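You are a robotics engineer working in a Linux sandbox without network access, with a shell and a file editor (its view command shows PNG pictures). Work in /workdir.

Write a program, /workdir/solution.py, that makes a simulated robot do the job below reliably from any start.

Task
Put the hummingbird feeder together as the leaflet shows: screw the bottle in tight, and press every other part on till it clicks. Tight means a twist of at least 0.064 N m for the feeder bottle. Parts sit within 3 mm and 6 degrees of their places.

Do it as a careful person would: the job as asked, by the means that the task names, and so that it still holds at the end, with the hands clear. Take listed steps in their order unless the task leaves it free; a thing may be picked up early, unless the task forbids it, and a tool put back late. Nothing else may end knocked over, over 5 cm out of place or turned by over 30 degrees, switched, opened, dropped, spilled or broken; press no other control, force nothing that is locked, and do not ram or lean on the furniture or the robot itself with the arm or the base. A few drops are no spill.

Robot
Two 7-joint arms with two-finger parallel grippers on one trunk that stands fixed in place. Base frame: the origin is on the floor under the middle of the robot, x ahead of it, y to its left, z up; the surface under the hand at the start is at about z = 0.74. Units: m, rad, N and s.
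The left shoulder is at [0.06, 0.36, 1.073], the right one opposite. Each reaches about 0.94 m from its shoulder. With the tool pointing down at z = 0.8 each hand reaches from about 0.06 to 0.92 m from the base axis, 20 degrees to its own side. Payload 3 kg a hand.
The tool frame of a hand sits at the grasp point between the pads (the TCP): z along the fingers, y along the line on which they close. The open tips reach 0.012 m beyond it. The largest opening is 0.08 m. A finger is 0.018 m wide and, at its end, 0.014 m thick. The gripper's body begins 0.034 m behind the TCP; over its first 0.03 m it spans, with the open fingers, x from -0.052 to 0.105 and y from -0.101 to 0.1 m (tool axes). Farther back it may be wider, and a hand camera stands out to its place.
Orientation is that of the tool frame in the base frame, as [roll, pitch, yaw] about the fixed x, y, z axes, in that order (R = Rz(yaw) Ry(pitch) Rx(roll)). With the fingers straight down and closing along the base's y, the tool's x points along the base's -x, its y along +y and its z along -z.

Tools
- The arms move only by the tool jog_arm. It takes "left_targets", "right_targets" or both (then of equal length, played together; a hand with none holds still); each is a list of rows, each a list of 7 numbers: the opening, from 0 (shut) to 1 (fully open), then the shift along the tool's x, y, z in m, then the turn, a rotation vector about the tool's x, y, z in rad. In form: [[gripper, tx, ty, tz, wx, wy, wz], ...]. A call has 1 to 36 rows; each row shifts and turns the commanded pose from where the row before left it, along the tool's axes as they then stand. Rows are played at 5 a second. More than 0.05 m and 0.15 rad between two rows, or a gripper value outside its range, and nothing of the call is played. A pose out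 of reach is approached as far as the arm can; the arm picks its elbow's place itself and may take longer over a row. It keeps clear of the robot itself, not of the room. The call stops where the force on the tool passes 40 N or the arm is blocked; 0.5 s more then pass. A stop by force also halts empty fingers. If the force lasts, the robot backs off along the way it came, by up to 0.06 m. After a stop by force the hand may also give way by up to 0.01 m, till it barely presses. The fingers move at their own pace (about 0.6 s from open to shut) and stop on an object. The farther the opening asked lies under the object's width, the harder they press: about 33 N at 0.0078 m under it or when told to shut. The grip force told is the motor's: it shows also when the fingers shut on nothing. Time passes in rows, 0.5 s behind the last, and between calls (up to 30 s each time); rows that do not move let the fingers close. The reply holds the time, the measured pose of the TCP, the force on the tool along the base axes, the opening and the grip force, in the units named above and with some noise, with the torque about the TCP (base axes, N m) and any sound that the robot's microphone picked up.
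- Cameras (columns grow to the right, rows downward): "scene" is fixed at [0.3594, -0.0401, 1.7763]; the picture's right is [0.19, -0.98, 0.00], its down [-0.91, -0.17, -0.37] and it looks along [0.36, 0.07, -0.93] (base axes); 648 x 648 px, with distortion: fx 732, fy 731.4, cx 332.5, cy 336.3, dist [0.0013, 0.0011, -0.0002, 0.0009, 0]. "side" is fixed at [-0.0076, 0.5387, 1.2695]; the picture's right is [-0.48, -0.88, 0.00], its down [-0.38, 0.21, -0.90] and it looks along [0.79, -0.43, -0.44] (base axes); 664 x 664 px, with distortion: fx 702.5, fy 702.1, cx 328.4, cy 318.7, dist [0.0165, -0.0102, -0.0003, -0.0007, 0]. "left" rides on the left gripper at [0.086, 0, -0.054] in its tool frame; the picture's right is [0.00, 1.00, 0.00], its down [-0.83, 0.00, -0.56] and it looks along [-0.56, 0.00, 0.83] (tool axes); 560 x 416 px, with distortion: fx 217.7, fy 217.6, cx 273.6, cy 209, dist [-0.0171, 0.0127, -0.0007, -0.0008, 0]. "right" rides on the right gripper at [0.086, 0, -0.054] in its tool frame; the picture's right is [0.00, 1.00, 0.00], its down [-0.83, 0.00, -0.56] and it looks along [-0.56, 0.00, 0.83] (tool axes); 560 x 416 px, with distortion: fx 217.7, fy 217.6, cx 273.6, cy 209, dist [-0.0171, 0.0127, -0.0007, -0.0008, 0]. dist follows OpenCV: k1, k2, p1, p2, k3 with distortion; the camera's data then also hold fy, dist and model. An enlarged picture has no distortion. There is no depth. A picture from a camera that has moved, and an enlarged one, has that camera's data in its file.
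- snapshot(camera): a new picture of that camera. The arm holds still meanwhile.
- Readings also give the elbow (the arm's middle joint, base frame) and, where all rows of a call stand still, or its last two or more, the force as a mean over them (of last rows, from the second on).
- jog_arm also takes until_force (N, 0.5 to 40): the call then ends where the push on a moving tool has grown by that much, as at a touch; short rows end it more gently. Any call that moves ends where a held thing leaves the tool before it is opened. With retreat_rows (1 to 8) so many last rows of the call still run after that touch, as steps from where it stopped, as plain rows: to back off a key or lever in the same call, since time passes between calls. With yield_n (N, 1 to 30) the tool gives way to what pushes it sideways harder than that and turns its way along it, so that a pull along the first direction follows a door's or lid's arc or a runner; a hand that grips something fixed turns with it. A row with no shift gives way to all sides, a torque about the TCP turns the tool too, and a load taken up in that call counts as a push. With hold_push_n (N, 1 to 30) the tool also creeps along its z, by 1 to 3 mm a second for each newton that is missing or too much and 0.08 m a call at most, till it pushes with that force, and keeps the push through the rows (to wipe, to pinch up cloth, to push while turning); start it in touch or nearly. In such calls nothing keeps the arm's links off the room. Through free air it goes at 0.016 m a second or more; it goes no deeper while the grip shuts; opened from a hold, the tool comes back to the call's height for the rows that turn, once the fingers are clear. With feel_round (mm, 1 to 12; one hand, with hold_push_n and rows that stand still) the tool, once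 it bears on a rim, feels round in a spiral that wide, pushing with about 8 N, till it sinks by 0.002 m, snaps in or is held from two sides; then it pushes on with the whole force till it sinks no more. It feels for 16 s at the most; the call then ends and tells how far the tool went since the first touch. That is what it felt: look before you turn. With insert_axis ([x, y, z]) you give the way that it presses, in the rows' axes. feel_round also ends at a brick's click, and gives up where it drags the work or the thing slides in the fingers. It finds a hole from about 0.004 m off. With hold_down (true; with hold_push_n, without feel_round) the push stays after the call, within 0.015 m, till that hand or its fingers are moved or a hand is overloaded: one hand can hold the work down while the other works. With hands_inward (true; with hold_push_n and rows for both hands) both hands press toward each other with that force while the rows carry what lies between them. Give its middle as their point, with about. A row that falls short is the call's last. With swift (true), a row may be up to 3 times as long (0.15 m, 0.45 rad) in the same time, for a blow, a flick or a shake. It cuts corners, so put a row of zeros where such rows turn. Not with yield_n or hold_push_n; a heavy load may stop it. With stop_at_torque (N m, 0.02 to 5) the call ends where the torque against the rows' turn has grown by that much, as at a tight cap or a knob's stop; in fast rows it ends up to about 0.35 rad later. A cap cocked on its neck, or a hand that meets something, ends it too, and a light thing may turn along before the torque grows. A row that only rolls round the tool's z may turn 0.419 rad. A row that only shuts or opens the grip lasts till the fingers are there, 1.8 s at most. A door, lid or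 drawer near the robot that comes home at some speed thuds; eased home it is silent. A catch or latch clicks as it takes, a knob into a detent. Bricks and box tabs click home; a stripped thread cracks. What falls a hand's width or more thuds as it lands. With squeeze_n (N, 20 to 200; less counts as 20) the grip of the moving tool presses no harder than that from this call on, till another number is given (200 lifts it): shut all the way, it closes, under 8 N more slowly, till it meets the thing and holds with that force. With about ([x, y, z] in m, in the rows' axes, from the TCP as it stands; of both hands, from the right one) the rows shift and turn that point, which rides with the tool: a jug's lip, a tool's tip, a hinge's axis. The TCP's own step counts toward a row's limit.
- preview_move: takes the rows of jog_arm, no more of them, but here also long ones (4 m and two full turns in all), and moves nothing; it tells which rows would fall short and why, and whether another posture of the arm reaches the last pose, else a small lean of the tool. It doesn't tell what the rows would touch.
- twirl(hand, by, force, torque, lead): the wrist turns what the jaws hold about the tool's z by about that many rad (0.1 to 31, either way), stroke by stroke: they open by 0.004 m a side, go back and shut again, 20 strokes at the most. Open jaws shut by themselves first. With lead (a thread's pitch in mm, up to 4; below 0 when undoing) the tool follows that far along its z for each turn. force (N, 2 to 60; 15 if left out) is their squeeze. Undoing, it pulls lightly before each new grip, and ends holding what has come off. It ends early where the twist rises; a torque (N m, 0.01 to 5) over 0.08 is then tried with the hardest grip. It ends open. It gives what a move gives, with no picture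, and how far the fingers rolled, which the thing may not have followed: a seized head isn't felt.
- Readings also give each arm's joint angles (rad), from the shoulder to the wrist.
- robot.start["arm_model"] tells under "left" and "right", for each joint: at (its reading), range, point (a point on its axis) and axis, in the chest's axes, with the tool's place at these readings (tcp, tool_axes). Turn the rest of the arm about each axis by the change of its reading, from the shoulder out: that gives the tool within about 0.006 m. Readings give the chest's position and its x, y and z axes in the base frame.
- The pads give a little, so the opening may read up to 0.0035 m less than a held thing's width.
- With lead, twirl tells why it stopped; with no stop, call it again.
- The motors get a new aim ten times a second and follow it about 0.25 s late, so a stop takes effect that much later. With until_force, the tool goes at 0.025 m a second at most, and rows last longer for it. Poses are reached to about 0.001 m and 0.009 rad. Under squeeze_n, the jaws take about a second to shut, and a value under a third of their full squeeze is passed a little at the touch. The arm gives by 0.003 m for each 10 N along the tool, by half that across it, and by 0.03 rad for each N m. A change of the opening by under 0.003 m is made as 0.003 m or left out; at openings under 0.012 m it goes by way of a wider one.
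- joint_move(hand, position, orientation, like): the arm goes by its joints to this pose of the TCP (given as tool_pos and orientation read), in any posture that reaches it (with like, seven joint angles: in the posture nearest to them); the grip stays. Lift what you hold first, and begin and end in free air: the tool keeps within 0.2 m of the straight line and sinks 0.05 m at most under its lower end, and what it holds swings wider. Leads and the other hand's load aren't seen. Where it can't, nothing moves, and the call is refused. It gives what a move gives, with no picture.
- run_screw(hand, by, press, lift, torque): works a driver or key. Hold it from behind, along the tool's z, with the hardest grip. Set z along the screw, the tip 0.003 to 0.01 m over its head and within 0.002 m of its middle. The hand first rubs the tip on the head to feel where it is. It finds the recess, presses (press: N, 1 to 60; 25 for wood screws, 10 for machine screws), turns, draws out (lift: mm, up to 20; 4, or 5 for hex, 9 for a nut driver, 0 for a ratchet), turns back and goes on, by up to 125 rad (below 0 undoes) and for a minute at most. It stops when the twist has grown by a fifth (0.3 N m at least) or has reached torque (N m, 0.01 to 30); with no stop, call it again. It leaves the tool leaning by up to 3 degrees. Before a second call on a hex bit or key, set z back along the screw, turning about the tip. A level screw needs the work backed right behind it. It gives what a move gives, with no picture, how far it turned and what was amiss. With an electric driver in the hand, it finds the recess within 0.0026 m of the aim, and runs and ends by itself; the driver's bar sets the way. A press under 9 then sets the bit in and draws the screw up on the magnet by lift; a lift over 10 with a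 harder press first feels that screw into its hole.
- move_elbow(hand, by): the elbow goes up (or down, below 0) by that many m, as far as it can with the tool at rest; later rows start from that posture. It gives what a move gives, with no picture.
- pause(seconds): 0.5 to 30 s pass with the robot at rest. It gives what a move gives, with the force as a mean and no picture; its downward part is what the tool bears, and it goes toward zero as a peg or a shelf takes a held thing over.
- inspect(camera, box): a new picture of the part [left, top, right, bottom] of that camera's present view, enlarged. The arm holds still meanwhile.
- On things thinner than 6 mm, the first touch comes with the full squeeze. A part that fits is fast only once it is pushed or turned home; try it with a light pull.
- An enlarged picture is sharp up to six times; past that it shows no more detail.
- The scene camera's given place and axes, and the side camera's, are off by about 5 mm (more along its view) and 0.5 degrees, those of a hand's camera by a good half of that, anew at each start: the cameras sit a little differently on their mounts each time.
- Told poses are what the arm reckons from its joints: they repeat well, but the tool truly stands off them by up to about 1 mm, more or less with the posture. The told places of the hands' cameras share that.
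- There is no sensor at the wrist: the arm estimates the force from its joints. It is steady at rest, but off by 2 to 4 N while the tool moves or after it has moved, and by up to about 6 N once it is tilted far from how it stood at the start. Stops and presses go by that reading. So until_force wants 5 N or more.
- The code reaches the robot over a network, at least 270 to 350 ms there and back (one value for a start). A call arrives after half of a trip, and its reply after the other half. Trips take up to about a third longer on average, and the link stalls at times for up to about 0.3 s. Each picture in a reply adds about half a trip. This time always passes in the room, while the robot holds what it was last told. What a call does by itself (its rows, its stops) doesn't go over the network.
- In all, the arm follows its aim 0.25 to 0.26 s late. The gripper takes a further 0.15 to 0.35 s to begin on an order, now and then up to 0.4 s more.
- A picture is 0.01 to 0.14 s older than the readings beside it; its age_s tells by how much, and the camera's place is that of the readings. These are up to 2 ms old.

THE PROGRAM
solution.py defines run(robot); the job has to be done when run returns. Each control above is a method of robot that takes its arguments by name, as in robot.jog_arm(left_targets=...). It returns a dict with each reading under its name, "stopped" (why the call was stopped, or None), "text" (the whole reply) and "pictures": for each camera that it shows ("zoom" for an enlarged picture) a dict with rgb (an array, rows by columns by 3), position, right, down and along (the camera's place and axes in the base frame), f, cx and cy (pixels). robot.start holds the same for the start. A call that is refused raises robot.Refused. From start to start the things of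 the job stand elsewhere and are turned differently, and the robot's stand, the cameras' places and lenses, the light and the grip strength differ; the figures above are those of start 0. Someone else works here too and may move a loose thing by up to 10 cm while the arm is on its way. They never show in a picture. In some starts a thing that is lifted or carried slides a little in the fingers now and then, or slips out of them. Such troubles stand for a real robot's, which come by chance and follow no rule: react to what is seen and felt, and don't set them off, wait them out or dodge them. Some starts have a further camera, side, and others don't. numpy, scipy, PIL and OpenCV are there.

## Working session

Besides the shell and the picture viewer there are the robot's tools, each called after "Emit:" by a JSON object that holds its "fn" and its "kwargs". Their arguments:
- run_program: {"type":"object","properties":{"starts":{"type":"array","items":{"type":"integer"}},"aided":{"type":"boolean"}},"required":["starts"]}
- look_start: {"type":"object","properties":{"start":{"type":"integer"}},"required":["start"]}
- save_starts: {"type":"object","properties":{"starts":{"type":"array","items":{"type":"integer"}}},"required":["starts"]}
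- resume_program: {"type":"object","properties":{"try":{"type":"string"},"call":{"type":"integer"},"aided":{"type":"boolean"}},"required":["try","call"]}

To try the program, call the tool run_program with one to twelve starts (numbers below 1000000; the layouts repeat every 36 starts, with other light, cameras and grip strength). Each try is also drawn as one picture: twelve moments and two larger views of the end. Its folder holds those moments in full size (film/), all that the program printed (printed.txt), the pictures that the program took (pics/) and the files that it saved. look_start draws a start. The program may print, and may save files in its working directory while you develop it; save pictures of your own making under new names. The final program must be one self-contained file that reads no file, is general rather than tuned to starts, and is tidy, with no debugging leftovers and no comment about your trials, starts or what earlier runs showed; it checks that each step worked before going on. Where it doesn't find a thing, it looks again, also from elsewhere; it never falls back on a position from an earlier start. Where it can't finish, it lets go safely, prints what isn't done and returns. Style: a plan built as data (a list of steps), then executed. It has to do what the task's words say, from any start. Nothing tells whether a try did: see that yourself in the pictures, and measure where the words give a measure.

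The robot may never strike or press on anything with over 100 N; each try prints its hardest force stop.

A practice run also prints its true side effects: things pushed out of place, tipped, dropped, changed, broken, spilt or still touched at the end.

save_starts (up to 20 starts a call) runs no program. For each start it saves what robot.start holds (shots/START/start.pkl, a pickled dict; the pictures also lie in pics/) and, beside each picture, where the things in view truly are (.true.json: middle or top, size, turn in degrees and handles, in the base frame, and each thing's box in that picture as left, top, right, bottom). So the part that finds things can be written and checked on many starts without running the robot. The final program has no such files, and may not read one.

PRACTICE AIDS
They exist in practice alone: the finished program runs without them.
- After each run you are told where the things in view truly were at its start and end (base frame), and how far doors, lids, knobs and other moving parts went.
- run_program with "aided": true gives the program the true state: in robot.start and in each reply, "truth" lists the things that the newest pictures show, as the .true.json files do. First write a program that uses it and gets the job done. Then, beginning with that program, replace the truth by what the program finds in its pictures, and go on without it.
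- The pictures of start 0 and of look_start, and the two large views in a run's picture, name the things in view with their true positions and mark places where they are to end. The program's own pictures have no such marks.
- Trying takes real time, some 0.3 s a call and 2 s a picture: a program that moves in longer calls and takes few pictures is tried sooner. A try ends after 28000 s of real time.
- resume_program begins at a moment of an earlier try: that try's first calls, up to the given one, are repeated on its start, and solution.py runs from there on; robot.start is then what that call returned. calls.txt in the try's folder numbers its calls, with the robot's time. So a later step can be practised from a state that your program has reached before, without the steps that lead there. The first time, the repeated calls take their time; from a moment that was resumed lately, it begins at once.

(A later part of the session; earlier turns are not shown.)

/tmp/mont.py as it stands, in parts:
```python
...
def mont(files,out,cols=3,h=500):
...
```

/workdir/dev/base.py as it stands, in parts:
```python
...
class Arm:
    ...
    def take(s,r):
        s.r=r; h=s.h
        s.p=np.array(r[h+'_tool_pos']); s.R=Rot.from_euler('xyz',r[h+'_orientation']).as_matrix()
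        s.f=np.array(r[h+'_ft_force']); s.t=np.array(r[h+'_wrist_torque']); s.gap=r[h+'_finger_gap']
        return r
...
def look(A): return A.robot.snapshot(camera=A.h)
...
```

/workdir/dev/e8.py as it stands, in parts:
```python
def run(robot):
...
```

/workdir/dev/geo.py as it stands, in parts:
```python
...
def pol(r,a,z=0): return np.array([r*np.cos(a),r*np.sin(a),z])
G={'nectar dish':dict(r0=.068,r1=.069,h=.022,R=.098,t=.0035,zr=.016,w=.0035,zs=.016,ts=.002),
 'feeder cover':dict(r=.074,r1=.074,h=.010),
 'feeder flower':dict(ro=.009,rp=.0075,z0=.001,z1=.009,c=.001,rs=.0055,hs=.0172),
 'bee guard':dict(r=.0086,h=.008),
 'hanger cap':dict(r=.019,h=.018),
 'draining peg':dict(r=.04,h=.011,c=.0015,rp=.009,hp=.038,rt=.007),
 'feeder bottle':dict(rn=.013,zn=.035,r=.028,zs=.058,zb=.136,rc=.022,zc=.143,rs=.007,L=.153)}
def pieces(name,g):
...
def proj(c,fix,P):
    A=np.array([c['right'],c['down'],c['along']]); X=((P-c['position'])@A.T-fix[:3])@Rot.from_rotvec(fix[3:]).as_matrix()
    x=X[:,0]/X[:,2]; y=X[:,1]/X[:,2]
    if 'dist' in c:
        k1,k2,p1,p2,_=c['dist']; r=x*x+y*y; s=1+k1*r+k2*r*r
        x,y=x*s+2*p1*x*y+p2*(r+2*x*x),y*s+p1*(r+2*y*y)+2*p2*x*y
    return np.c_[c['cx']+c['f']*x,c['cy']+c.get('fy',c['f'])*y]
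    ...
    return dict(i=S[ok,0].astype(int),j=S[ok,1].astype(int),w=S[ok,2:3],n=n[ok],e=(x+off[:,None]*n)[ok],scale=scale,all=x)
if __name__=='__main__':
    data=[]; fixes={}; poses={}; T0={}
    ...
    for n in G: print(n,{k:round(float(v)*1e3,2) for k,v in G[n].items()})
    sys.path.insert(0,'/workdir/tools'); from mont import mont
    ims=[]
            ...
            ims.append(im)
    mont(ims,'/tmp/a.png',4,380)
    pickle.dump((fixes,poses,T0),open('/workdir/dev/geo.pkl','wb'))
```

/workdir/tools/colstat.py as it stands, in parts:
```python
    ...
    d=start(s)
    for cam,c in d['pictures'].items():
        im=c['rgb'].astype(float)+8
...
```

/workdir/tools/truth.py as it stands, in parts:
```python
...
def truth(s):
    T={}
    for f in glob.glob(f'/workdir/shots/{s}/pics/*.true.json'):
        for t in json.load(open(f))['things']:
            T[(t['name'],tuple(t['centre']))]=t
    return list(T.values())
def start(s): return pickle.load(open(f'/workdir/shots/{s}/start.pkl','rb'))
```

```bash
mkdir -p /workdir/src && cd /workdir && cat > src/a_shapes.py <<'E'
"""Puts the hummingbird feeder together in the leaflet's order.

The hand cameras find the parts by colour and measure them by their outlines. The job is a list of
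steps (make_plan) that run() carries out one by one; a step that fails is tried again after a new look.
Poses are 4 x 4 matrices in the base frame, in metres.
"""
from dataclasses import dataclass

import cv2
import numpy as np
from scipy.spatial.transform import Rotation

TABLE = 0.74
QUARTER = np.pi / 2
UP = np.array([0.0, 0.0, 1.0])


class Setback(Exception):
    """Something did not go as meant; the step can be tried again."""


# ---------------------------------------------------------------- geometry

def pose(place=(0, 0, 0), turn=(0, 0, 0)):
    matrix = np.eye(4)
    matrix[:3, :3] = Rotation.from_rotvec(turn).as_matrix()
    matrix[:3, 3] = place
    return matrix


def upright(xy, yaw=0.0, z=TABLE):
    return pose((xy[0], xy[1], z), (0, 0, yaw))


def shifted(frame, shift):
    return pose(shift) @ frame


def apply(frame, points):
    return np.asarray(points) @ frame[:3, :3].T + frame[:3, 3]


def heading(vector):
    return np.arctan2(vector[1], vector[0])


def length(vector):
    return np.linalg.norm(vector, axis=-1)


def slant(frame):
    """The angle between the z axis of a frame and the vertical."""
    return np.arccos(np.clip(frame[2, 2], -1, 1))


def wrap(angle, period=2 * np.pi):
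    return (angle + period / 2) % period - period / 2


def polar(radius, angle, z=0.0):
    return np.array([radius * np.cos(angle), radius * np.sin(angle), z])


def lathe(profile, sides=48, at=(0, 0, 0)):
    """The corners of a convex round body, from its (radius, height) pairs in mm."""
    angles = np.arange(sides) * 2 * np.pi / sides
    return np.array([polar(r, a, z) + at for r, z in profile for a in angles]) / 1000


def box(xs, ys, zs):
    return np.array([(x, y, z) for x in xs for y in ys for z in zs], float)


def hoop(radius, tube, z, sides):
    ball = [(tube * np.cos(a), tube * np.sin(a)) for a in np.radians([-75, -45, -15, 15, 45, 75])]
    knots = [lathe(ball, 12, polar(radius, k * 2 * np.pi / sides, z)) for k in range(sides)]
    return [np.vstack((knots[k - 1], knots[k])) for k in range(sides)]


# ---------------------------------------------------------------- the parts

@dataclass(frozen=True, eq=False)
class Kind:
    """A kind of part as convex pieces. Its frame has z along its axis, from its foot."""
    name: str
    count: int
    colour: str
    radius: float       # of its footprint
    height: float
    waist: float        # its width where it is gripped
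    ledge: float        # how far over its foot the fingertips stay
    fold: int           # how often its look repeats round its axis; 0 if it is round
    outline: tuple      # pieces whose edges show
    filling: tuple = ()  # pieces that only hide edges


SEAT_RADIUS = 0.0505    # of the circle on which the cover's four pegs stand

DISH = Kind('dish', 1, 'red', 0.101, 0.042, 0.036, 0.018, 4,
            (lathe([(67.8, 0), (70, 24.3)], 96), *hoop(97.06, 3.3, 12.35, 24),
             *(apply(pose(turn=(0, 0, (k + 0.5) * QUARTER)), box((66, 97), (-3.6, 3.6), (9.3, 15.3)) / 1000)
               for k in range(4))),
            (lathe([(18, 0), (18, 42)]),))
COVER = Kind('cover', 1, 'red', 0.074, 0.025, 0.044, 0.0125, 4,
             (lathe([(73.6, 0), (74, 10.25)], 96),),
             (lathe([(22, 0), (22, 25)]),
              *(lathe([(5, 0), (5, 20)], 12, polar(SEAT_RADIUS * 1000, k * QUARTER)) for k in range(4))))
FLOWER = Kind('flower', 4, 'white', 0.0165, 0.0185, 0.0316, 0.002, 5,
              (*(lathe([(8.71, 3), (8.71, 11.15)], 24, polar(7.82, k * 2 * np.pi / 5)) for k in range(5)),
               lathe([(5.58, 5), (5.58, 17.5), (4.3, 18.8)], 24)),
              (lathe([(9, 0), (9, 10)], 24),))
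GUARD = Kind('bee guard', 4, 'yellow', 0.009, 0.0165, 0.018, 0.002, 0,
             (lathe([(9, 0), (9, 9.2)]),),
             (lathe([(8.3, 9), (7, 13), (4, 15.8), (1, 16.7)], 24),))
CAP = Kind('hanger cap', 1, 'red', 0.019, 0.04, 0.0378, 0.003, 0,
           (lathe([(18.9, 0), (18.9, 17.3)]),),
           (lathe([(16, 17.3), (11, 22), (11, 35), (5, 41)], 24),))
PEG = Kind('draining peg', 1, 'tan', 0.04, 0.042, 0.019, 0.017, 0,
           (lathe([(39.9, 0), (39.9, 11.9), (37.5, 14.3)], 96), lathe([(9.5, 10), (9.5, 37.9), (7, 42)], 24)))
BOTTLE = Kind('bottle', 1, 'blue', 0.028, 0.153, 0.056, 0.0, 0,
              (lathe([(13.5, 0), (13.5, 32.8)]),
               lathe([(13.5, 32.8), (27.6, 54), (27.6, 136.5), (23.7, 140.4)]),
               lathe([(7.8, 140), (7.8, 152.5)], 24)))
KINDS = (DISH, COVER, FLOWER, GUARD, CAP, PEG, BOTTLE)


def lying(xy, neck):
    """The pose of the bottle lying with its middle over xy and its neck toward that heading."""
    middle = upright(xy, neck, TABLE + BOTTLE.radius) @ pose(turn=(0, -QUARTER, 0))
    return middle @ pose((0, 0, -BOTTLE.height / 2))


@dataclass(eq=False)
class Thing:
    kind: Kind
    pose: np.ndarray

    @property
    def middle(self):
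        return apply(self.pose, (0, 0, self.kind.height / 2))

    @property
    def xy(self):
        return self.middle[:2]

    @property
    def yaw(self):
        return heading(self.pose[:, 0])

    def pieces(self):
        return [apply(self.pose, piece) for piece in self.kind.outline + self.kind.filling]
E
cat > src/b_vision.py <<'E'


# ---------------------------------------------------------------- pictures

CELL = 0.0025           # maps of the table: rows run along x, columns along y
CORNER = np.array([0.0, -1.05])
GRID = np.stack(np.meshgrid(np.arange(500), np.arange(780), indexing='ij'), -1) * CELL + CORNER


def cells(points):
    """Where points lie in a map, as an index."""
    index = np.rint((np.asarray(points)[..., :2] - CORNER) / CELL).astype(int)
    return np.clip(index[..., 0], 0, GRID.shape[0] - 1), np.clip(index[..., 1], 0, GRID.shape[1] - 1)


def disc(radius):
    reach = int(round(radius / CELL))
    return cv2.getStructuringElement(cv2.MORPH_ELLIPSE, (2 * reach + 1, 2 * reach + 1))


def round_sum(layer, radius):
    return cv2.filter2D(layer.astype(np.float32), -1, disc(radius).astype(np.float32))


def fill_hull(canvas, corners, value):
    corners = np.rint(np.clip(corners, -3e4, 3e4) * 16).astype(np.int32)
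    cv2.fillConvexPoly(canvas, cv2.convexHull(corners), value, cv2.LINE_8, 4)


def ramp(x, low, high):
    return np.clip((x - low) / (high - low), 0, 1)


def tint(rgb):
    """Red over green, blue over green and brightness, as logarithms."""
    rgb = rgb + np.float32(8)
    return np.log(np.stack((rgb[..., 0] / rgb[..., 1], rgb[..., 2] / rgb[..., 1], rgb.sum(-1)), -1))


def table_tint(rgb):
    """The commonest pale green of a picture: the table, as this camera shows it in this light."""
    tints = tint(cv2.blur(rgb.astype(np.float32), (5, 5))).reshape(-1, 3)
    tints = tints[(tints[:, 2] > 4.8) & (tints[:, 0] < -0.05) & (tints[:, 1] < -0.15)]
    middle = np.array([-0.14, -0.3])
    for spread in (0.2, 0.1, 0.06, 0.04):
        alike = tints[length(tints[:, :2] - middle) < spread]
        middle = np.median(alike[:, :2], 0)
    return np.median(alike, 0)


COLOURS = {             # how well a tint, taken against the table's, matches: 0 to 1
    'table': lambda r, b, light: ramp(-abs(r), -0.12, -0.07) * ramp(-abs(b), -0.22, -0.12) * ramp(light, -1, -0.7),
    'red': lambda r, b, light: ramp(r, 0.5, 0.9) * ramp(b, -0.9, -0.6),
    'white': lambda r, b, light: ramp(r, 0.04, 0.11) * ramp(-r, -0.7, -0.45) * ramp(b, 0.03, 0.1)
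    * ramp(light, -0.8, -0.4),
    'yellow': lambda r, b, light: ramp(-b, 0.4, 0.8) * ramp(r, 0.05, 0.15),
    'tan': lambda r, b, light: ramp(r, 0.14, 0.26) * ramp(-r, -0.9, -0.7) * ramp(-b, 0, 0.1) * ramp(b, -1, -0.8),
    'blue': lambda r, b, light: ramp(b - r, 0.1, 0.26) * ramp(-r, -0.06, 0) * ramp(light, -1.4, -1),
}


def finger_pieces(gap):
    """The fingers as convex pieces in the tool frame."""
    pieces = []
    for side in (-1, 1):
        inner = side * gap / 2
        knuckle = box((-0.0095, 0.0095), (inner, inner + side * 0.017), (-0.007,))
        pieces.append(np.vstack((knuckle, box((-0.009, 0.009), (inner, inner + side * 0.014), (0.012,)))))
        pieces.append(np.vstack((knuckle, box((-0.011, 0.011), (inner, inner + side * 0.028), (-0.034,)))))
    return pieces


@dataclass
class Eye:
    """A hand camera: its pose in the tool frame, and how it shows the table."""
    mount: np.ndarray
    table: np.ndarray


class View:
    """A picture of a hand camera."""

    def __init__(self, picture, eye, tool, gap):
        self.eye, self.tool = eye, tool
        self.rgb = cv2.GaussianBlur(picture['rgb'].astype(np.float32), (0, 0), 0.7)
        self.size = np.array(self.rgb.shape[1::-1])
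        self.focal = np.array([picture['f'], picture.get('fy', picture['f'])])
        self.centre = np.array([picture['cx'], picture['cy']])
        self.distortion = picture.get('dist', (0, 0, 0, 0))[:4]
        hand = np.zeros(self.rgb.shape[:2], np.uint8)
        for piece in finger_pieces(gap) + [box((-0.03, 0.03), (-0.1, 0.1), (-0.034, -0.05))]:
            fill_hull(hand, self.project(apply(tool, piece)), 1)
        self.clear = cv2.distanceTransform(1 - hand, cv2.DIST_L2, 3) > self.focal[0] * 0.02

    @property
    def origin(self):
        return apply(self.tool, self.eye.mount[:3, 3])

    def project(self, points, mount=None):
        camera = self.tool @ (self.eye.mount if mount is None else mount)
        local = (points - camera[:3, 3]) @ camera[:3, :3]
        x, y = np.moveaxis(np.clip(local[..., :2] / np.maximum(local[..., 2:], 1e-4), -4, 4), -1, 0)
        k1, k2, p1, p2 = self.distortion
        r2 = x * x + y * y
        gain = 1 + k1 * r2 + k2 * r2 * r2
        bent = (x * gain + 2 * p1 * x * y + p2 * (r2 + 2 * x * x), y * gain + 2 * p2 * x * y + p1 * (r2 + 2 * y * y))
        return np.stack(bent, -1) * self.focal + self.centre

    def sample(self, pixels):
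        pixels = np.atleast_2d(pixels).astype(np.float32)
        flat = pixels if pixels.ndim == 3 else pixels[None]
        rgb = cv2.remap(self.rgb, flat[..., 0], flat[..., 1], cv2.INTER_LINEAR, borderMode=cv2.BORDER_REPLICATE)
        return rgb.reshape(*pixels.shape[:-1], 3)

    def shows(self, pixels, past_hand=True):
        index = np.rint(np.clip(pixels, 0, self.size - 1)).astype(int)
        inside = np.all((pixels > 2) & (pixels < self.size - 3), -1)
        return inside & self.clear[index[..., 1], index[..., 0]] if past_hand else inside

    def match(self, colour, rgb):
        return COLOURS[colour](*np.moveaxis(tint(rgb) - self.eye.table, -1, 0))

    def share(self, colour, points):
        """How much of these points has that colour; nan if most are out of sight."""
        pixels = self.project(points)
        seen = self.shows(pixels)
        return self.match(colour, self.sample(pixels))[seen].mean() if seen.mean() > 0.3 else np.nan

    def on_level(self, point, z):
        """Where the line of sight through a point passes the height z."""
        ray = point - self.origin
        return self.origin + ray * (z - self.origin[2]) / ray[2]


# ---------------------------------------------------------------- measuring a part by its outline

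def outline_samples(view, kind, frame, held):
    """Points of the part (in its own frame) on its outline in this view, their pixels and outward normals."""
    hidden = np.zeros(view.rgb.shape[:2], np.uint8)
    drawn = [view.project(apply(frame, piece)) for piece in kind.outline + kind.filling]
    step = np.clip(np.ptp(np.vstack(drawn), axis=0).max() / 40, 1.5, 8)
    found = []
    for corners in drawn:
        fill_hull(hidden, corners, 1)
    for piece, corners in zip(kind.outline, drawn):
        ring = cv2.convexHull(corners.astype(np.float32), returnPoints=False)[:, 0]
        sides = corners[np.roll(ring, -1)] - corners[ring]
        marks = np.r_[0, np.cumsum(length(sides))]
        along = np.arange(step / 2, marks[-1], max(step, marks[-1] / 600))
        side = np.searchsorted(marks, along, 'right') - 1
        part = ((along - marks[side]) / length(sides[side]))[:, None]
        points = piece[ring[side]] * (1 - part) + piece[np.roll(ring, -1)[side]] * part
        found.append(np.c_[points, sides[side, ::-1] * (1, -1) / length(sides[side])[:, None]])
    points, normals = np.hsplit(np.vstack(found), [3])
    pixels = view.project(apply(frame, points))
    outside = pixels + 2.5 * normals
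    keep = view.shows(outside, not held)
    column, row = np.rint(outside[keep]).astype(int).T
    keep[keep] = hidden[row, column] == 0
    return points[keep], pixels[keep], normals[keep]


def find_edges(view, kind, frame, search, held):
    """Looks along the outline's normals for where the part's colour ends."""
    points, pixels, normals = outline_samples(view, kind, frame, held)
    if len(points) < 8:
        return None
    scale = view.focal[0] / length(apply(frame, points) - view.origin)
    reach, width = int(search * np.median(scale)) + 2, 3 if np.median(scale) < 5000 else 5
    steps = np.arange(-reach - width, reach + width + 1)
    rgb = view.sample(pixels[:, None] + steps[None, :, None] * normals[:, None])
    total = np.c_[np.zeros(len(rgb)), np.cumsum(view.match(kind.colour, rgb), 1)]
    at = np.arange(width, len(steps) - width)
    drop = (total[:, at] - total[:, at - width] - total[:, at + width + 1] + total[:, at + 1]) / width
    best = np.argmax(drop - 0.15 * np.abs(steps[at]) / reach, 1)
    rows = np.arange(len(best))
    window = rgb[rows[:, None], at[best, None] + np.arange(-width, width + 1)]
    contrast = window[:, :1] - window[:, -1:]
    inner = ((window - window[:, -1:]) * contrast).sum(2) / ((contrast ** 2).sum(2) + 1e-6)
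    offset = steps[at[best]] - width + np.clip(inner, 0, 1).sum(1) - 0.5
    sharp = drop[rows, best] > 0.55
    edges = pixels + offset[:, None] * normals
    return dict(view=view, points=points[sharp], edges=edges[sharp], normals=normals[sharp], scale=scale[sharp],
                tried=len(points))


ON_TABLE = (0.01, 0.01, 0.0003, 0.002, 0.002, 0.3)
CAMERA_PLAY = (0.003, 0.003, 0.004, 0.006, 0.006, 0.006)


def fit(views, thing, play=ON_TABLE, axes=None, search=0.006, held=False, calibrate=False):
    """Fits a part's pose to its outline in some views and returns it with the share of the outline that agrees.

    play is how far the pose may be off: three shifts and three turns about its middle, in the given axes.
    With calibrate, the camera's mount is fitted too and comes as a third value.
    """
    pivot = pose(thing.middle)
    pivot[:3, :3] = np.eye(3) if axes is None else axes
    rest = np.linalg.inv(pivot) @ thing.pose
    spread = np.r_[play, CAMERA_PLAY if calibrate else []]
    guess = np.zeros(len(spread))

    def unpack(x):
        mount = views[0].eye.mount
        return pivot @ pose(x[:3], x[3:6]) @ rest, mount @ pose(x[6:9], x[9:]) if calibrate else mount

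    def misses(x, found):
        frame, mount = unpack(x)
        return np.concatenate([((e['view'].project(apply(frame, e['points']), mount) - e['edges'])
                                * e['normals']).sum(1) / e['scale'] for e in found])

    support = 0.0
    for width in np.geomspace(search, 0.001, 6):
        frame, mount = unpack(guess)
        found = []
        for view in views:
            seen_at = view.tool @ view.eye.mount @ np.linalg.inv(view.tool @ mount) @ frame
            found.append(find_edges(view, thing.kind, seen_at, width, held))
        if any(e is None or len(e['points']) < 6 for e in found):
            support = 0.0
            break
        scale = np.concatenate([e['scale'] for e in found])
        weight = np.concatenate([np.full(len(e['scale']), min(1, 60 / len(e['scale']))) for e in found])
        noise = 0.0002 + 0.3 / scale
        for _ in range(2):
            miss = misses(guess, found)
            slope = np.array([misses(guess + 1e-5 * unit, found) - miss for unit in np.eye(len(guess))]) / 1e-5
            trust = weight / noise ** 2 / (1 + (miss / (0.3 * width + 0.3 / scale)) ** 2)
            guess = guess - np.linalg.solve((slope * trust) @ slope.T + np.diag(spread ** -2),
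                                            slope @ (trust * miss) + guess * spread ** -2)
        support = np.sum(np.abs(misses(guess, found)) < 0.0006 + 1 / scale) / sum(e['tried'] for e in found)
    frame, mount = unpack(guess)
    return (frame, support, mount) if calibrate else (frame, support)


def best_yaw(view, frame, points, period, score):
    """The turn about its axis at which a part's frame scores best on the colours at these points."""
    yaws = np.linspace(0, period, 90, endpoint=False)
    pixels = np.array([view.project(apply(frame @ pose(turn=(0, 0, yaw)), points)) for yaw in yaws])
    scores = score(view.sample(pixels), view.shows(pixels))
    return frame @ pose(turn=(0, 0, wrap(yaws[np.argmax(scores)], period))), scores.max()


def turn_dish(view, frame):
    """Turns a dish's frame so that its spokes lie where the picture has them."""
    def score(rgb, seen):
        return (view.match('red', rgb) * seen).sum(1) / np.maximum(seen.sum(1), 8)
    spokes = [polar(r, (k + 0.5) * QUARTER + a, 0.013) for k in range(4) for r in (0.08, 0.084, 0.088)
              for a in (-0.04, 0, 0.04)]
    return best_yaw(view, frame, spokes, QUARTER, score)[0]


def turn_cover(view, frame):
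    """Turns a cover's frame so that the dark holes of its pegs lie where the picture has them."""
    def score(rgb, seen):
        red = np.log(rgb[..., 0] + 8).reshape(len(rgb), 4, -1)
        depth = np.sort(red[..., 1:], -1)[..., 1] - red[..., 0]
        seen = seen.reshape(red.shape).all(-1)
        return (np.clip(depth, -0.1, 0.6) * seen).sum(1) / np.maximum(seen.sum(1), 2)
    spot = [np.zeros(3)] + [polar(0.0028, k * np.pi / 4) for k in range(8)]
    holes = [polar(SEAT_RADIUS, k * QUARTER, 0.019) + offset for k in range(4) for offset in spot]
    return best_yaw(view, frame, holes, QUARTER, score)


def measure(view, thing, search=0.006, **options):
    """The pose of a part that is about where it is thought to be, and how well it fits."""
    starts = [thing.pose]
    if thing.kind is FLOWER:
        starts = [thing.pose @ pose(turn=(0, 0, k * 2 * np.pi / 15)) for k in (0, -1, 1)]
    if thing.kind is DISH:
        starts = [turn_dish(view, fit([view], thing, search=search, **options)[0])]
    return max((fit([view], Thing(thing.kind, start), search=search, **options) for start in starts),
               key=lambda result: result[1])


# ---------------------------------------------------------------- finding parts

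class Sight:
    """What a wide view shows, laid out as a map of the table."""
    LEVEL = TABLE + 0.009

    def __init__(self, view):
        self.view = view
        ground = np.dstack((GRID, np.full(GRID.shape[:2], self.LEVEL)))
        pixels = view.project(ground)
        self.obliquity = length(GRID - view.origin[:2]) / (view.origin[2] - TABLE)
        self.seen = view.shows(pixels) & (self.obliquity < 2.2)
        tints = np.moveaxis(tint(view.sample(pixels)) - view.eye.table, -1, 0)
        self.layers = {name: colour(*tints) * self.seen for name, colour in COLOURS.items()}

    def peaks(self, colour, radius, fullness):
        """Middles of patches of a colour that are about that wide and lie on the table."""
        layer, inner, outer = self.layers[colour], radius + 0.012, radius + 0.026
        full = round_sum(layer, radius) / disc(radius).sum()
        area = disc(outer).sum() - disc(inner).sum()
        seen, same, table = ((round_sum(x, outer) - round_sum(x, inner)) / area
                             for x in (self.seen, layer, self.layers['table']))
        good = (full > fullness) & (seen > 0.4) & (same < 0.45 * seen) & (table > 0.4 * seen) & (self.obliquity < 1.6)
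        score = cv2.GaussianBlur(full - same, (0, 0), 1)
        good &= score >= cv2.dilate(score, disc(min(radius, 0.02)))
        return GRID[good][np.argsort(-score[good])]

    def bottles(self):
        blue = cv2.morphologyEx((self.layers['blue'] > 0.5).astype(np.uint8), cv2.MORPH_CLOSE, disc(0.008))
        count, labels = cv2.connectedComponents(cv2.morphologyEx(blue, cv2.MORPH_OPEN, disc(0.008)))
        for label in range(1, count):
            patch = GRID[labels == label]
            if 0.003 < len(patch) * CELL ** 2 < 0.025:
                patch = np.array([self.view.on_level(np.r_[xy, self.LEVEL], TABLE + BOTTLE.radius) for xy in patch])
                axis = heading(np.linalg.eigh(np.cov(patch[:, :2].T))[1][:, 1])
                yield [Thing(BOTTLE, lying(patch.mean(0) + polar(0.012, axis + end), axis + end + skew))
                       for end in (0, np.pi) for skew in (0, -0.2, 0.2)]

    def things(self):
        """The parts that this view shows on the table, each with a weight for how well it shows them."""
        guesses = [[Thing(DISH, upright(xy)), Thing(COVER, upright(xy))] for xy in self.peaks('red', 0.07, 0.5)]
        guesses += [[Thing(PEG, upright(xy))] for xy in self.peaks('tan', 0.038, 0.5)]
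        guesses += list(self.bottles())
        found = []
        for options in guesses:
            fits = [(option.kind, *measure(self.view, option, 0.016)) for option in options]
            kind, frame, support = max(fits, key=lambda result: result[2] + 0.3 * (result[0] is DISH) * result[2])
            if support > 0.45:
                found.append((Thing(kind, frame), support))
        for kind, radius in ((CAP, 0.018), (FLOWER, 0.014), (GUARD, 0.008)):
            found += [(Thing(kind, upright(xy)), 1.0) for xy in self.peaks(kind.colour, radius, 0.5)]
        kept = []
        for thing, support in found:
            if all(length(thing.xy - other.xy) > other.kind.radius for other, _ in kept):
                kept.append((thing, support / (1 + self.obliquity[cells(thing.xy)] ** 2)))
        return kept
E
cat > dev/lib.py <<'E'
import glob,sys,types
def load(upto='z'):
    m=types.ModuleType('sol'); sys.modules['sol']=m
    for f in sorted(glob.glob('/workdir/src/*.py')):
        if f.split('/')[-1][0]<=upto: exec(compile(open(f).read(),f,'exec'),m.__dict__)
    return m
E
cat > dev/t_det.py <<'E'
import sys,time; sys.path[:0]=['/workdir/dev','/workdir/tools']
from lib import load; from truth import *; from mont import mont
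S=load('b'); globals().update({k:v for k,v in S.__dict__.items() if not k.startswith('__')})
NAME={'dish':'nectar dish','cover':'feeder cover','flower':'feeder flower','bee guard':'bee guard','hanger cap':'hanger cap','draining peg':'draining peg','bottle':'feeder bottle'}
def mkview(st,h):
    c=st['pictures'][h]; tool=pose(st[h+'_tool_pos'],Rotation.from_euler('xyz',st[h+'_orientation']).as_rotvec())
    cam=pose(c['position']); cam[:3,:3]=Rotation.from_matrix(np.array([c['right'],c['down'],c['along']]).T).as_matrix()
    return View(c,Eye(np.linalg.inv(tool)@cam,table_tint(c['rgb'])),tool,st[h+'_finger_gap'])
def draw(v,things):
    im=np.clip(v.rgb[:,:,::-1],0,255).astype(np.uint8).copy(); im[~v.clear]//=2
    for t in things:
        for p in outline_samples(v,t.kind,t.pose,False)[1]: cv2.circle(im,tuple(np.rint(p*16).astype(int)),12,(255,0,255),-1,cv2.LINE_AA,4)
        cv2.putText(im,t.kind.name[:5],tuple((v.project(t.middle)+[8,-8]).astype(int)),0,.4,(255,255,255),1)
    return im
if __name__=='__main__':
    bad=[]
    for s in [int(a) for a in sys.argv[1:]] or range(36):
        st=start(s); T=truth(s)
        for h in('left','right'):
            v=mkview(st,h); t0=time.time(); sg=Sight(v); F=sg.things(); msg=[]; used=set(); err=[]
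            for t,w in F:
                c=[(length(t.xy-q['centre'][:2]),i) for i,q in enumerate(T) if q['name']==NAME[t.kind.name]]
                if c and min(c)[0]<.02: used.add(min(c)[1]); err.append(min(c)[0])
                else: msg.append(f'FALSE {t.kind.name} {t.xy.round(3)} {w:.2f}')
            for i,q in enumerate(T):
                if i not in used and q['name']!='leaflet' and round_sum(sg.seen,.03)[cells(q['centre'])]>.9*disc(.03).sum() and sg.obliquity[cells(q['centre'])]<1.5: msg.append(f"miss {q['name']} ob={sg.obliquity[cells(q['centre'])]:.1f}")
            print(s,h,v.eye.table.round(2),len(F),f'{time.time()-t0:.1f}s maxerr {max(err,default=0)*1e3:.0f}',msg)
            if msg or len(sys.argv)>1: im=draw(v,[t for t,w in F]); cv2.putText(im,f'{s}{h}',(4,16),0,.5,(255,255,0),1); bad.append(im)
    if bad: mont(bad[:12],'/tmp/a.png',3,416)
E
python3 dev/t_det.py
```

```text
0 left [-0.12 -0.34  5.85] 11 1.0s maxerr 6 ['FALSE flower [0.5   0.347] 1.00', 'FALSE flower [0.498 0.628] 0.65', 'FALSE flower [0.938 0.337] 0.41', 'FALSE flower [0.5   0.067] 0.63', 'miss nectar dish ob=1.0']
0 right [-0.12 -0.31  6.17] 13 0.9s maxerr 7 ['FALSE flower [ 0.5   -0.075] 0.78', 'FALSE flower [ 0.503 -0.338] 0.95', 'FALSE bee guard [0.49  0.085] 0.50', 'FALSE bee guard [ 0.792 -0.335] 0.56', 'miss nectar dish ob=1.4']
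1 left [-0.16 -0.3   5.98] 12 0.9s maxerr 8 ['FALSE hanger cap [0.68  0.008] 0.47', 'miss nectar dish ob=1.1']
1 right [-0.14 -0.34  6.13] 11 1.0s maxerr 6 ['FALSE flower [0.498 0.15 ] 0.43']
2 left [-0.13 -0.32  6.1 ] 16 1.0s maxerr 6 ['FALSE hanger cap [0.658 0.135] 0.79', 'FALSE hanger cap [0.66  0.018] 0.68', 'FALSE bee guard [ 0.585 -0.258] 0.41', 'FALSE bee guard [0.495 0.62 ] 0.47', 'miss nectar dish ob=0.7']
2 right [-0.14 -0.33  6.05] 11 1.0s maxerr 9 ['FALSE flower [0.498 0.127] 0.41', 'FALSE flower [ 0.505 -0.465] 0.71']
3 left [-0.09 -0.35  6.04] 13 1.1s maxerr 15 ['FALSE bee guard [ 0.59  -0.175] 0.41', 'FALSE bee guard [0.495 0.48 ] 0.43', 'FALSE bee guard [0.5  0.12] 0.92']
3 right [-0.11 -0.33  6.03] 12 1.0s maxerr 9 ['FALSE hanger cap [0.708 0.055] 0.41', 'FALSE flower [ 0.948 -0.11 ] 0.28']
4 left [-0.19 -0.28  6.05] 15 1.1s maxerr 10 ['FALSE flower [0.99  0.035] 0.32', 'FALSE flower [ 0.495 -0.13 ] 0.56', 'FALSE bee guard [0.485 0.468] 0.56', 'FALSE bee guard [0.492 0.317] 0.84', 'FALSE bee guard [ 0.492 -0.083] 0.64', 'FALSE bee guard [0.495 0.262] 0.93']
4 right [-0.19 -0.3   6.07] 12 1.0s maxerr 6 ['FALSE hanger cap [ 0.633 -0.2  ] 0.64', 'FALSE flower [0.503 0.012] 0.43', 'FALSE flower [ 0.503 -0.06 ] 0.54', 'FALSE flower [ 0.505 -0.595] 0.59', 'miss nectar dish ob=1.0']
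5 left [-0.12 -0.31  5.96] 10 0.9s maxerr 7 ['FALSE hanger cap [ 0.578 -0.363] 0.57', 'FALSE flower [ 0.912 -0.408] 0.32', 'FALSE bee guard [ 0.44  -0.258] 0.74', 'miss nectar dish ob=1.1']
5 right [-0.14 -0.32  6.47] 17 1.0s maxerr 6 ['FALSE flower [ 0.712 -0.74 ] 0.39', 'FALSE flower [ 0.555 -0.185] 0.51', 'FALSE flower [ 0.722 -0.26 ] 0.41', 'FALSE flower [ 0.772 -0.515] 0.41', 'FALSE flower [ 0.708 -0.358] 0.47', 'FALSE flower [ 0.692 -0.21 ] 0.41', 'FALSE bee guard [ 0.265 -0.442] 0.98', 'miss nectar dish ob=0.8']
6 left [-0.13 -0.28  6.15] 11 1.2s maxerr 19 ['FALSE flower [0.902 0.255] 0.34', 'FALSE bee guard [0.492 0.548] 0.47']
6 right [-0.13 -0.3   5.97] 11 0.9s maxerr 11 ['FALSE flower [ 0.94 -0.13] 0.32', 'miss nectar dish ob=1.0']
7 left [-0.16 -0.3   6.03] 10 1.0s maxerr 5 ['FALSE bee guard [ 0.58 -0.14] 0.34']
7 right [-0.12 -0.32  6.16] 12 1.0s maxerr 7 ['FALSE hanger cap [0.812 0.095] 0.36', 'FALSE hanger cap [0.69  0.097] 0.50', 'FALSE flower [ 0.938 -0.085] 0.28']
8 left [-0.18 -0.29  5.96] 13 0.9s maxerr 5 ['FALSE hanger cap [0.67  0.085] 0.73', 'FALSE flower [0.955 0.127] 0.40', 'FALSE bee guard [0.503 0.617] 0.51', 'FALSE bee guard [ 0.865 -0.213] 0.29', 'miss nectar dish ob=0.8']
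8 right [-0.18 -0.27  6.03] 13 0.8s maxerr 7 ['FALSE hanger cap [ 0.67  -0.035] 0.72', 'FALSE bee guard [0.498 0.198] 0.50', 'miss nectar dish ob=0.9']
9 left [-0.13 -0.3   6.08] 7 1.0s maxerr 7 ['FALSE hanger cap [ 0.562 -0.335] 0.57', 'miss nectar dish ob=1.1']
9 right [-0.09 -0.34  6.11] 11 1.0s maxerr 10 ['FALSE hanger cap [ 0.462 -0.418] 0.76', 'FALSE flower [ 0.578 -0.748] 0.37', 'miss nectar dish ob=0.9']
10 left [-0.14 -0.24  6.12] 9 1.0s maxerr 9 []
10 right [-0.2  -0.25  6.04] 15 0.9s maxerr 9 ['FALSE hanger cap [ 0.662 -0.182] 0.69', 'FALSE flower [ 0.932 -0.208] 0.35', 'FALSE flower [0.505 0.002] 0.61', 'FALSE flower [ 0.505 -0.615] 0.56', 'miss nectar dish ob=0.9', 'miss bee guard ob=1.1']
11 left [-0.16 -0.3   5.96] 10 0.9s maxerr 13 ['FALSE hanger cap [0.665 0.163] 0.67', 'FALSE flower [0.958 0.275] 0.35', 'miss nectar dish ob=0.9']
11 right [-0.16 -0.27  6.37] 12 0.9s maxerr 8 ['FALSE flower [ 0.503 -0.048] 0.80', 'FALSE flower [ 0.952 -0.115] 0.36', 'FALSE bee guard [0.492 0.115] 0.52']
12 left [-0.12 -0.32  5.84] 9 1.0s maxerr 4 ['FALSE hanger cap [ 0.5   -0.403] 0.59', 'FALSE flower [ 0.672 -0.028] 0.73', 'miss nectar dish ob=0.9']
12 right [-0.18 -0.3   6.  ] 14 0.9s maxerr 7 ['FALSE hanger cap [ 0.498 -0.403] 0.81', 'FALSE hanger cap [ 0.588 -0.495] 0.73', 'FALSE flower [ 0.31  -0.395] 0.90', 'FALSE flower [ 0.68  -0.738] 0.49', 'miss nectar dish ob=0.7']
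13 left [-0.16 -0.26  5.96] 12 1.0s maxerr 6 ['FALSE flower [0.5   0.192] 1.00', 'FALSE flower [0.5  0.44] 0.58', 'FALSE flower [0.942 0.137] 0.32', 'miss nectar dish ob=1.1']
13 right [-0.14 -0.28  6.14] 12 0.9s maxerr 7 ['FALSE hanger cap [ 0.72  -0.045] 0.55', 'FALSE flower [ 0.945 -0.248] 0.38', 'FALSE bee guard [0.492 0.125] 0.47', 'miss nectar dish ob=1.2']
14 left [-0.13 -0.28  6.1 ] 11 1.0s maxerr 14 ['FALSE flower [0.905 0.188] 0.30']
14 right [-0.14 -0.28  6.07] 11 0.8s maxerr 10 ['FALSE hanger cap [0.648 0.115] 0.61', 'FALSE flower [0.94  0.057] 0.36', 'FALSE flower [0.505 0.3  ] 0.45', 'miss nectar dish ob=1.0', 'miss draining peg ob=0.9']
15 left [-0.12 -0.33  6.04] 11 0.9s maxerr 7 ['FALSE flower [0.932 0.205] 0.35', 'FALSE flower [0.492 0.387] 0.83', 'miss nectar dish ob=1.2']
15 right [-0.09 -0.35  6.18] 12 0.9s maxerr 11 ['FALSE hanger cap [ 0.695 -0.105] 0.57', 'FALSE hanger cap [0.7   0.025] 0.45', 'FALSE flower [0.5   0.137] 0.43', 'miss nectar dish ob=1.1']
16 left [-0.19 -0.28  6.05] 11 1.0s maxerr 5 ['FALSE flower [0.938 0.075] 0.34', 'FALSE bee guard [0.498 0.45 ] 0.48']
16 right [-0.17 -0.32  6.  ] 12 1.0s maxerr 9 ['FALSE flower [ 0.498 -0.625] 0.40', 'FALSE bee guard [ 0.542 -0.452] 0.61']
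17 left [-0.14 -0.36  5.88] 10 0.9s maxerr 8 ['FALSE hanger cap [ 0.715 -0.06 ] 0.62', 'FALSE flower [ 0.98  -0.157] 0.30', 'FALSE flower [0.985 0.105] 0.39', 'FALSE bee guard [ 0.768 -0.288] 0.32', 'miss nectar dish ob=1.0']
17 right [-0.11 -0.38  5.73] 11 0.8s maxerr 8 ['FALSE hanger cap [ 0.728 -0.06 ] 0.36', 'FALSE flower [ 0.498 -0.615] 0.49', 'FALSE flower [ 0.503 -0.668] 0.42']
18 left [-0.11 -0.34  5.97] 12 0.8s maxerr 10 ['FALSE hanger cap [ 0.595 -0.045] 0.67', 'FALSE hanger cap [0.64  0.073] 0.76', 'FALSE flower [0.925 0.145] 0.36', 'FALSE flower [0.885 0.468] 0.31', 'FALSE bee guard [0.49  0.512] 0.48', 'miss nectar dish ob=0.8']
18 right [-0.09 -0.35  6.07] 12 1.0s maxerr 4 ['FALSE hanger cap [ 0.722 -0.09 ] 0.70', 'FALSE flower [0.935 0.11 ] 0.33', 'FALSE flower [ 0.97  -0.243] 0.41', 'FALSE bee guard [0.5  0.15] 0.51', 'miss nectar dish ob=0.7', 'miss hanger cap ob=0.9']
19 left [-0.19 -0.25  6.17] 9 0.9s maxerr 15 ['FALSE flower [0.5   0.395] 0.86', 'FALSE bee guard [ 0.56  -0.075] 0.38']
19 right [-0.2  -0.23  6.14] 10 0.9s maxerr 10 ['FALSE flower [ 0.918 -0.32 ] 0.30', 'miss bee guard ob=0.9']
20 left [-0.14 -0.35  6.15] 14 1.0s maxerr 12 ['FALSE hanger cap [0.638 0.057] 0.71', 'FALSE hanger cap [ 0.635 -0.065] 0.59', 'FALSE flower [0.5 0.3] 0.78', 'FALSE bee guard [ 0.705 -0.305] 0.31', 'miss nectar dish ob=0.9']
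20 right [-0.15 -0.34  6.07] 11 1.0s maxerr 5 ['FALSE flower [ 0.888 -0.165] 0.39', 'FALSE flower [ 0.912 -0.015] 0.29', 'FALSE bee guard [ 0.503 -0.018] 0.52']
21 left [-0.18 -0.28  6.07] 16 0.9s maxerr 9 ['FALSE hanger cap [0.695 0.04 ] 0.78', 'FALSE flower [0.975 0.22 ] 0.49', 'FALSE flower [0.508 0.365] 0.85', 'FALSE flower [0.508 0.07 ] 0.88', 'FALSE bee guard [0.508 0.16 ] 0.97', 'FALSE bee guard [0.508 0.113] 0.93', 'FALSE bee guard [0.508 0.032] 0.82', 'FALSE bee guard [ 0.51  -0.028] 0.73', 'FALSE bee guard [0.508 0.   ] 0.77', 'miss nectar dish ob=0.7', 'miss feeder bottle ob=0.9']
21 right [-0.14 -0.32  6.1 ] 12 0.8s maxerr 6 ['FALSE flower [ 0.958 -0.17 ] 0.29', 'FALSE flower [ 0.503 -0.17 ] 0.78', 'FALSE flower [ 0.503 -0.412] 0.94', 'FALSE bee guard [ 0.492 -0.022] 0.50', 'FALSE bee guard [ 0.828 -0.35 ] 0.46', 'miss nectar dish ob=1.3']
22 left [-0.18 -0.2   6.09] 12 1.0s maxerr 6 ['FALSE flower [0.96 0.08] 0.28', 'FALSE bee guard [0.5   0.465] 0.49']
22 right [-0.16 -0.28  5.95] 11 0.8s maxerr 11 ['FALSE flower [ 0.965 -0.31 ] 0.31', 'FALSE flower [0.5   0.107] 0.56', 'miss nectar dish ob=1.1', 'miss draining peg ob=0.9']
23 left [-0.15 -0.29  6.11] 11 0.8s maxerr 12 ['FALSE flower [0.958 0.222] 0.33', 'miss nectar dish ob=0.7']
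23 right [-0.14 -0.32  5.98] 12 0.8s maxerr 9 ['FALSE hanger cap [0.69  0.015] 0.64', 'FALSE flower [0.942 0.018] 0.39', 'FALSE flower [ 0.942 -0.172] 0.47', 'miss nectar dish ob=0.9']
24 left [-0.11 -0.29  5.87] 11 1.0s maxerr 15 []
24 right [-0.14 -0.27  6.16] 12 0.9s maxerr 8 ['FALSE hanger cap [ 0.645 -0.225] 0.70', 'FALSE flower [0.488 0.065] 0.45', 'FALSE flower [ 0.952 -0.358] 0.35', 'miss nectar dish ob=0.9']
25 left [-0.12 -0.31  5.92] 12 1.1s maxerr 7 ['FALSE hanger cap [0.818 0.015] 0.32', 'FALSE hanger cap [0.83  0.147] 0.39', 'FALSE hanger cap [0.702 0.143] 0.54', 'FALSE bee guard [ 0.765 -0.093] 0.29', 'miss nectar dish ob=1.2']
25 right [-0.11 -0.32  5.99] 11 0.9s maxerr 5 ['FALSE flower [ 0.96  -0.182] 0.36', 'FALSE flower [ 0.498 -0.403] 0.91', 'FALSE bee guard [0.498 0.002] 0.56', 'miss bee guard ob=0.8']
26 left [-0.12 -0.34  5.97] 13 0.8s maxerr 9 ['FALSE flower [ 0.492 -0.128] 0.60', 'FALSE flower [0.495 0.36 ] 0.81', 'FALSE flower [0.99  0.163] 0.32', 'FALSE bee guard [ 0.85 -0.27] 0.28', 'miss nectar dish ob=1.1']
26 right [-0.12 -0.31  6.11] 13 0.9s maxerr 8 ['FALSE hanger cap [ 0.722 -0.13 ] 0.59', 'FALSE hanger cap [ 0.7   -0.008] 0.50', 'FALSE flower [ 0.968 -0.223] 0.30', 'FALSE bee guard [0.498 0.087] 0.49', 'miss nectar dish ob=1.1']
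27 left [-0.13 -0.31  6.1 ] 16 0.9s maxerr 9 ['FALSE hanger cap [0.715 0.115] 0.80', 'FALSE flower [0.505 0.035] 0.93', 'FALSE bee guard [ 0.798 -0.265] 0.35', 'FALSE bee guard [0.505 0.07 ] 0.97', 'FALSE bee guard [0.505 0.   ] 0.88', 'FALSE bee guard [0.508 0.385] 0.58', 'miss nectar dish ob=0.7']
27 right [-0.14 -0.31  6.09] 13 0.9s maxerr 6 ['FALSE hanger cap [0.678 0.   ] 0.48', 'FALSE flower [ 0.915 -0.115] 0.33', 'FALSE flower [0.5   0.133] 0.42', 'FALSE bee guard [ 0.79  -0.282] 0.50', 'miss nectar dish ob=1.3']
28 left [-0.14 -0.33  6.04] 11 1.0s maxerr 8 ['FALSE hanger cap [0.735 0.038] 0.51', 'FALSE hanger cap [0.612 0.028] 0.63', 'FALSE flower [0.97  0.255] 0.33', 'FALSE flower [ 0.5  -0.01] 0.62', 'FALSE bee guard [ 0.742 -0.195] 0.30', 'miss nectar dish ob=1.0']
28 right [-0.14 -0.28  6.03] 10 0.9s maxerr 12 ['FALSE hanger cap [ 0.618 -0.095] 0.68', 'miss nectar dish ob=0.9']
29 left [-0.13 -0.32  6.16] 12 0.9s maxerr 8 ['FALSE hanger cap [0.675 0.095] 0.53', 'FALSE hanger cap [0.705 0.212] 0.57', 'FALSE flower [0.495 0.   ] 0.58', 'FALSE flower [0.495 0.47 ] 0.75', 'FALSE flower [0.918 0.252] 0.32', 'miss nectar dish ob=1.1']
29 right [-0.12 -0.34  6.05] 16 1.0s maxerr 12 ['FALSE flower [ 0.505 -0.178] 0.96', 'FALSE flower [ 0.925 -0.062] 0.41', 'FALSE flower [ 0.928 -0.14 ] 0.44', 'FALSE flower [ 0.508 -0.358] 0.87', 'FALSE flower [ 0.508 -0.408] 0.78', 'FALSE bee guard [ 0.505 -0.223] 0.98', 'FALSE bee guard [ 0.505 -0.27 ] 0.97']
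30 left [-0.11 -0.3   6.13] 17 0.9s maxerr 13 ['FALSE flower [0.492 0.435] 0.84', 'FALSE flower [0.492 0.185] 0.87', 'FALSE flower [0.982 0.185] 0.32', 'FALSE flower [0.508 0.028] 0.57', 'FALSE bee guard [0.503 0.59 ] 0.55', 'FALSE bee guard [0.503 0.538] 0.64', 'FALSE bee guard [0.498 0.26 ] 0.97', 'FALSE bee guard [0.498 0.218] 0.92', 'FALSE bee guard [0.503 0.157] 0.82', 'FALSE bee guard [0.505 0.085] 0.68', 'miss nectar dish ob=0.8']
30 right [-0.09 -0.33  6.2 ] 12 0.8s maxerr 4 ['FALSE hanger cap [0.64  0.038] 0.50', 'FALSE hanger cap [0.648 0.167] 0.37', 'FALSE flower [0.488 0.18 ] 0.42', 'FALSE flower [ 0.945 -0.2  ] 0.29', 'miss nectar dish ob=1.2']
31 left [-0.18 -0.23  6.12] 16 1.0s maxerr 6 ['FALSE flower [ 0.503 -0.028] 0.58', 'FALSE flower [0.962 0.195] 0.35', 'FALSE bee guard [0.5  0.54] 0.54', 'FALSE bee guard [0.498 0.482] 0.64', 'FALSE bee guard [0.495 0.105] 0.83', 'FALSE bee guard [0.498 0.03 ] 0.68', 'FALSE bee guard [0.503 0.24 ] 0.99']
31 right [-0.2  -0.25  5.98] 14 0.9s maxerr 8 ['FALSE hanger cap [ 0.698 -0.03 ] 0.65', 'FALSE flower [ 0.5   -0.318] 0.91', 'FALSE flower [ 0.968 -0.192] 0.38', 'FALSE bee guard [0.495 0.198] 0.48', 'miss nectar dish ob=0.9']
32 left [-0.12 -0.3   6.06] 10 1.1s maxerr 9 []
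32 right [-0.14 -0.27  6.1 ] 13 1.0s maxerr 8 ['FALSE hanger cap [0.712 0.15 ] 0.56', 'FALSE flower [0.5   0.042] 0.87', 'FALSE flower [ 0.972 -0.1  ] 0.39', 'FALSE bee guard [0.498 0.292] 0.49', 'miss nectar dish ob=0.9', 'miss bee guard ob=0.4']
33 left [-0.15 -0.31  6.09] 15 0.9s maxerr 11 ['FALSE hanger cap [0.655 0.032] 0.73', 'FALSE flower [0.932 0.218] 0.42', 'FALSE bee guard [0.492 0.605] 0.47', 'miss nectar dish ob=0.7']
33 right [-0.17 -0.27  6.33] 12 0.9s maxerr 7 ['FALSE hanger cap [0.665 0.035] 0.55', 'FALSE flower [ 0.958 -0.167] 0.31', 'FALSE bee guard [0.498 0.163] 0.47', 'miss nectar dish ob=1.2']
34 left [-0.2  -0.24  6.24] 15 1.0s maxerr 7 ['FALSE draining peg [ 0.833 -0.149] 0.32', 'FALSE flower [0.5   0.367] 0.70', 'FALSE flower [ 0.498 -0.088] 0.66', 'FALSE bee guard [ 0.615 -0.172] 0.46']
34 right [-0.16 -0.27  6.07] 11 0.9s maxerr 8 ['FALSE draining peg [ 0.827 -0.153] 0.39', 'FALSE hanger cap [0.82  0.145] 0.32', 'FALSE flower [ 0.492 -0.31 ] 0.84', 'FALSE flower [ 0.942 -0.035] 0.29']
35 left [-0.19 -0.26  5.93] 13 0.8s maxerr 6 ['FALSE flower [ 0.97  -0.105] 0.33', 'FALSE flower [0.935 0.265] 0.50', 'FALSE flower [ 0.955 -0.028] 0.39', 'FALSE bee guard [ 0.662 -0.153] 0.47', 'miss nectar dish ob=0.7']
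35 right [-0.17 -0.27  5.84] 15 0.9s maxerr 6 ['FALSE hanger cap [0.698 0.245] 0.34', 'FALSE hanger cap [0.715 0.042] 0.54', 'FALSE flower [0.485 0.08 ] 0.55', 'FALSE flower [ 0.495 -0.398] 0.89', 'FALSE flower [ 0.978 -0.12 ] 0.41', 'FALSE bee guard [0.503 0.103] 0.53', 'FALSE bee guard [0.5  0.06] 0.59', 'miss nectar dish ob=1.1']
```

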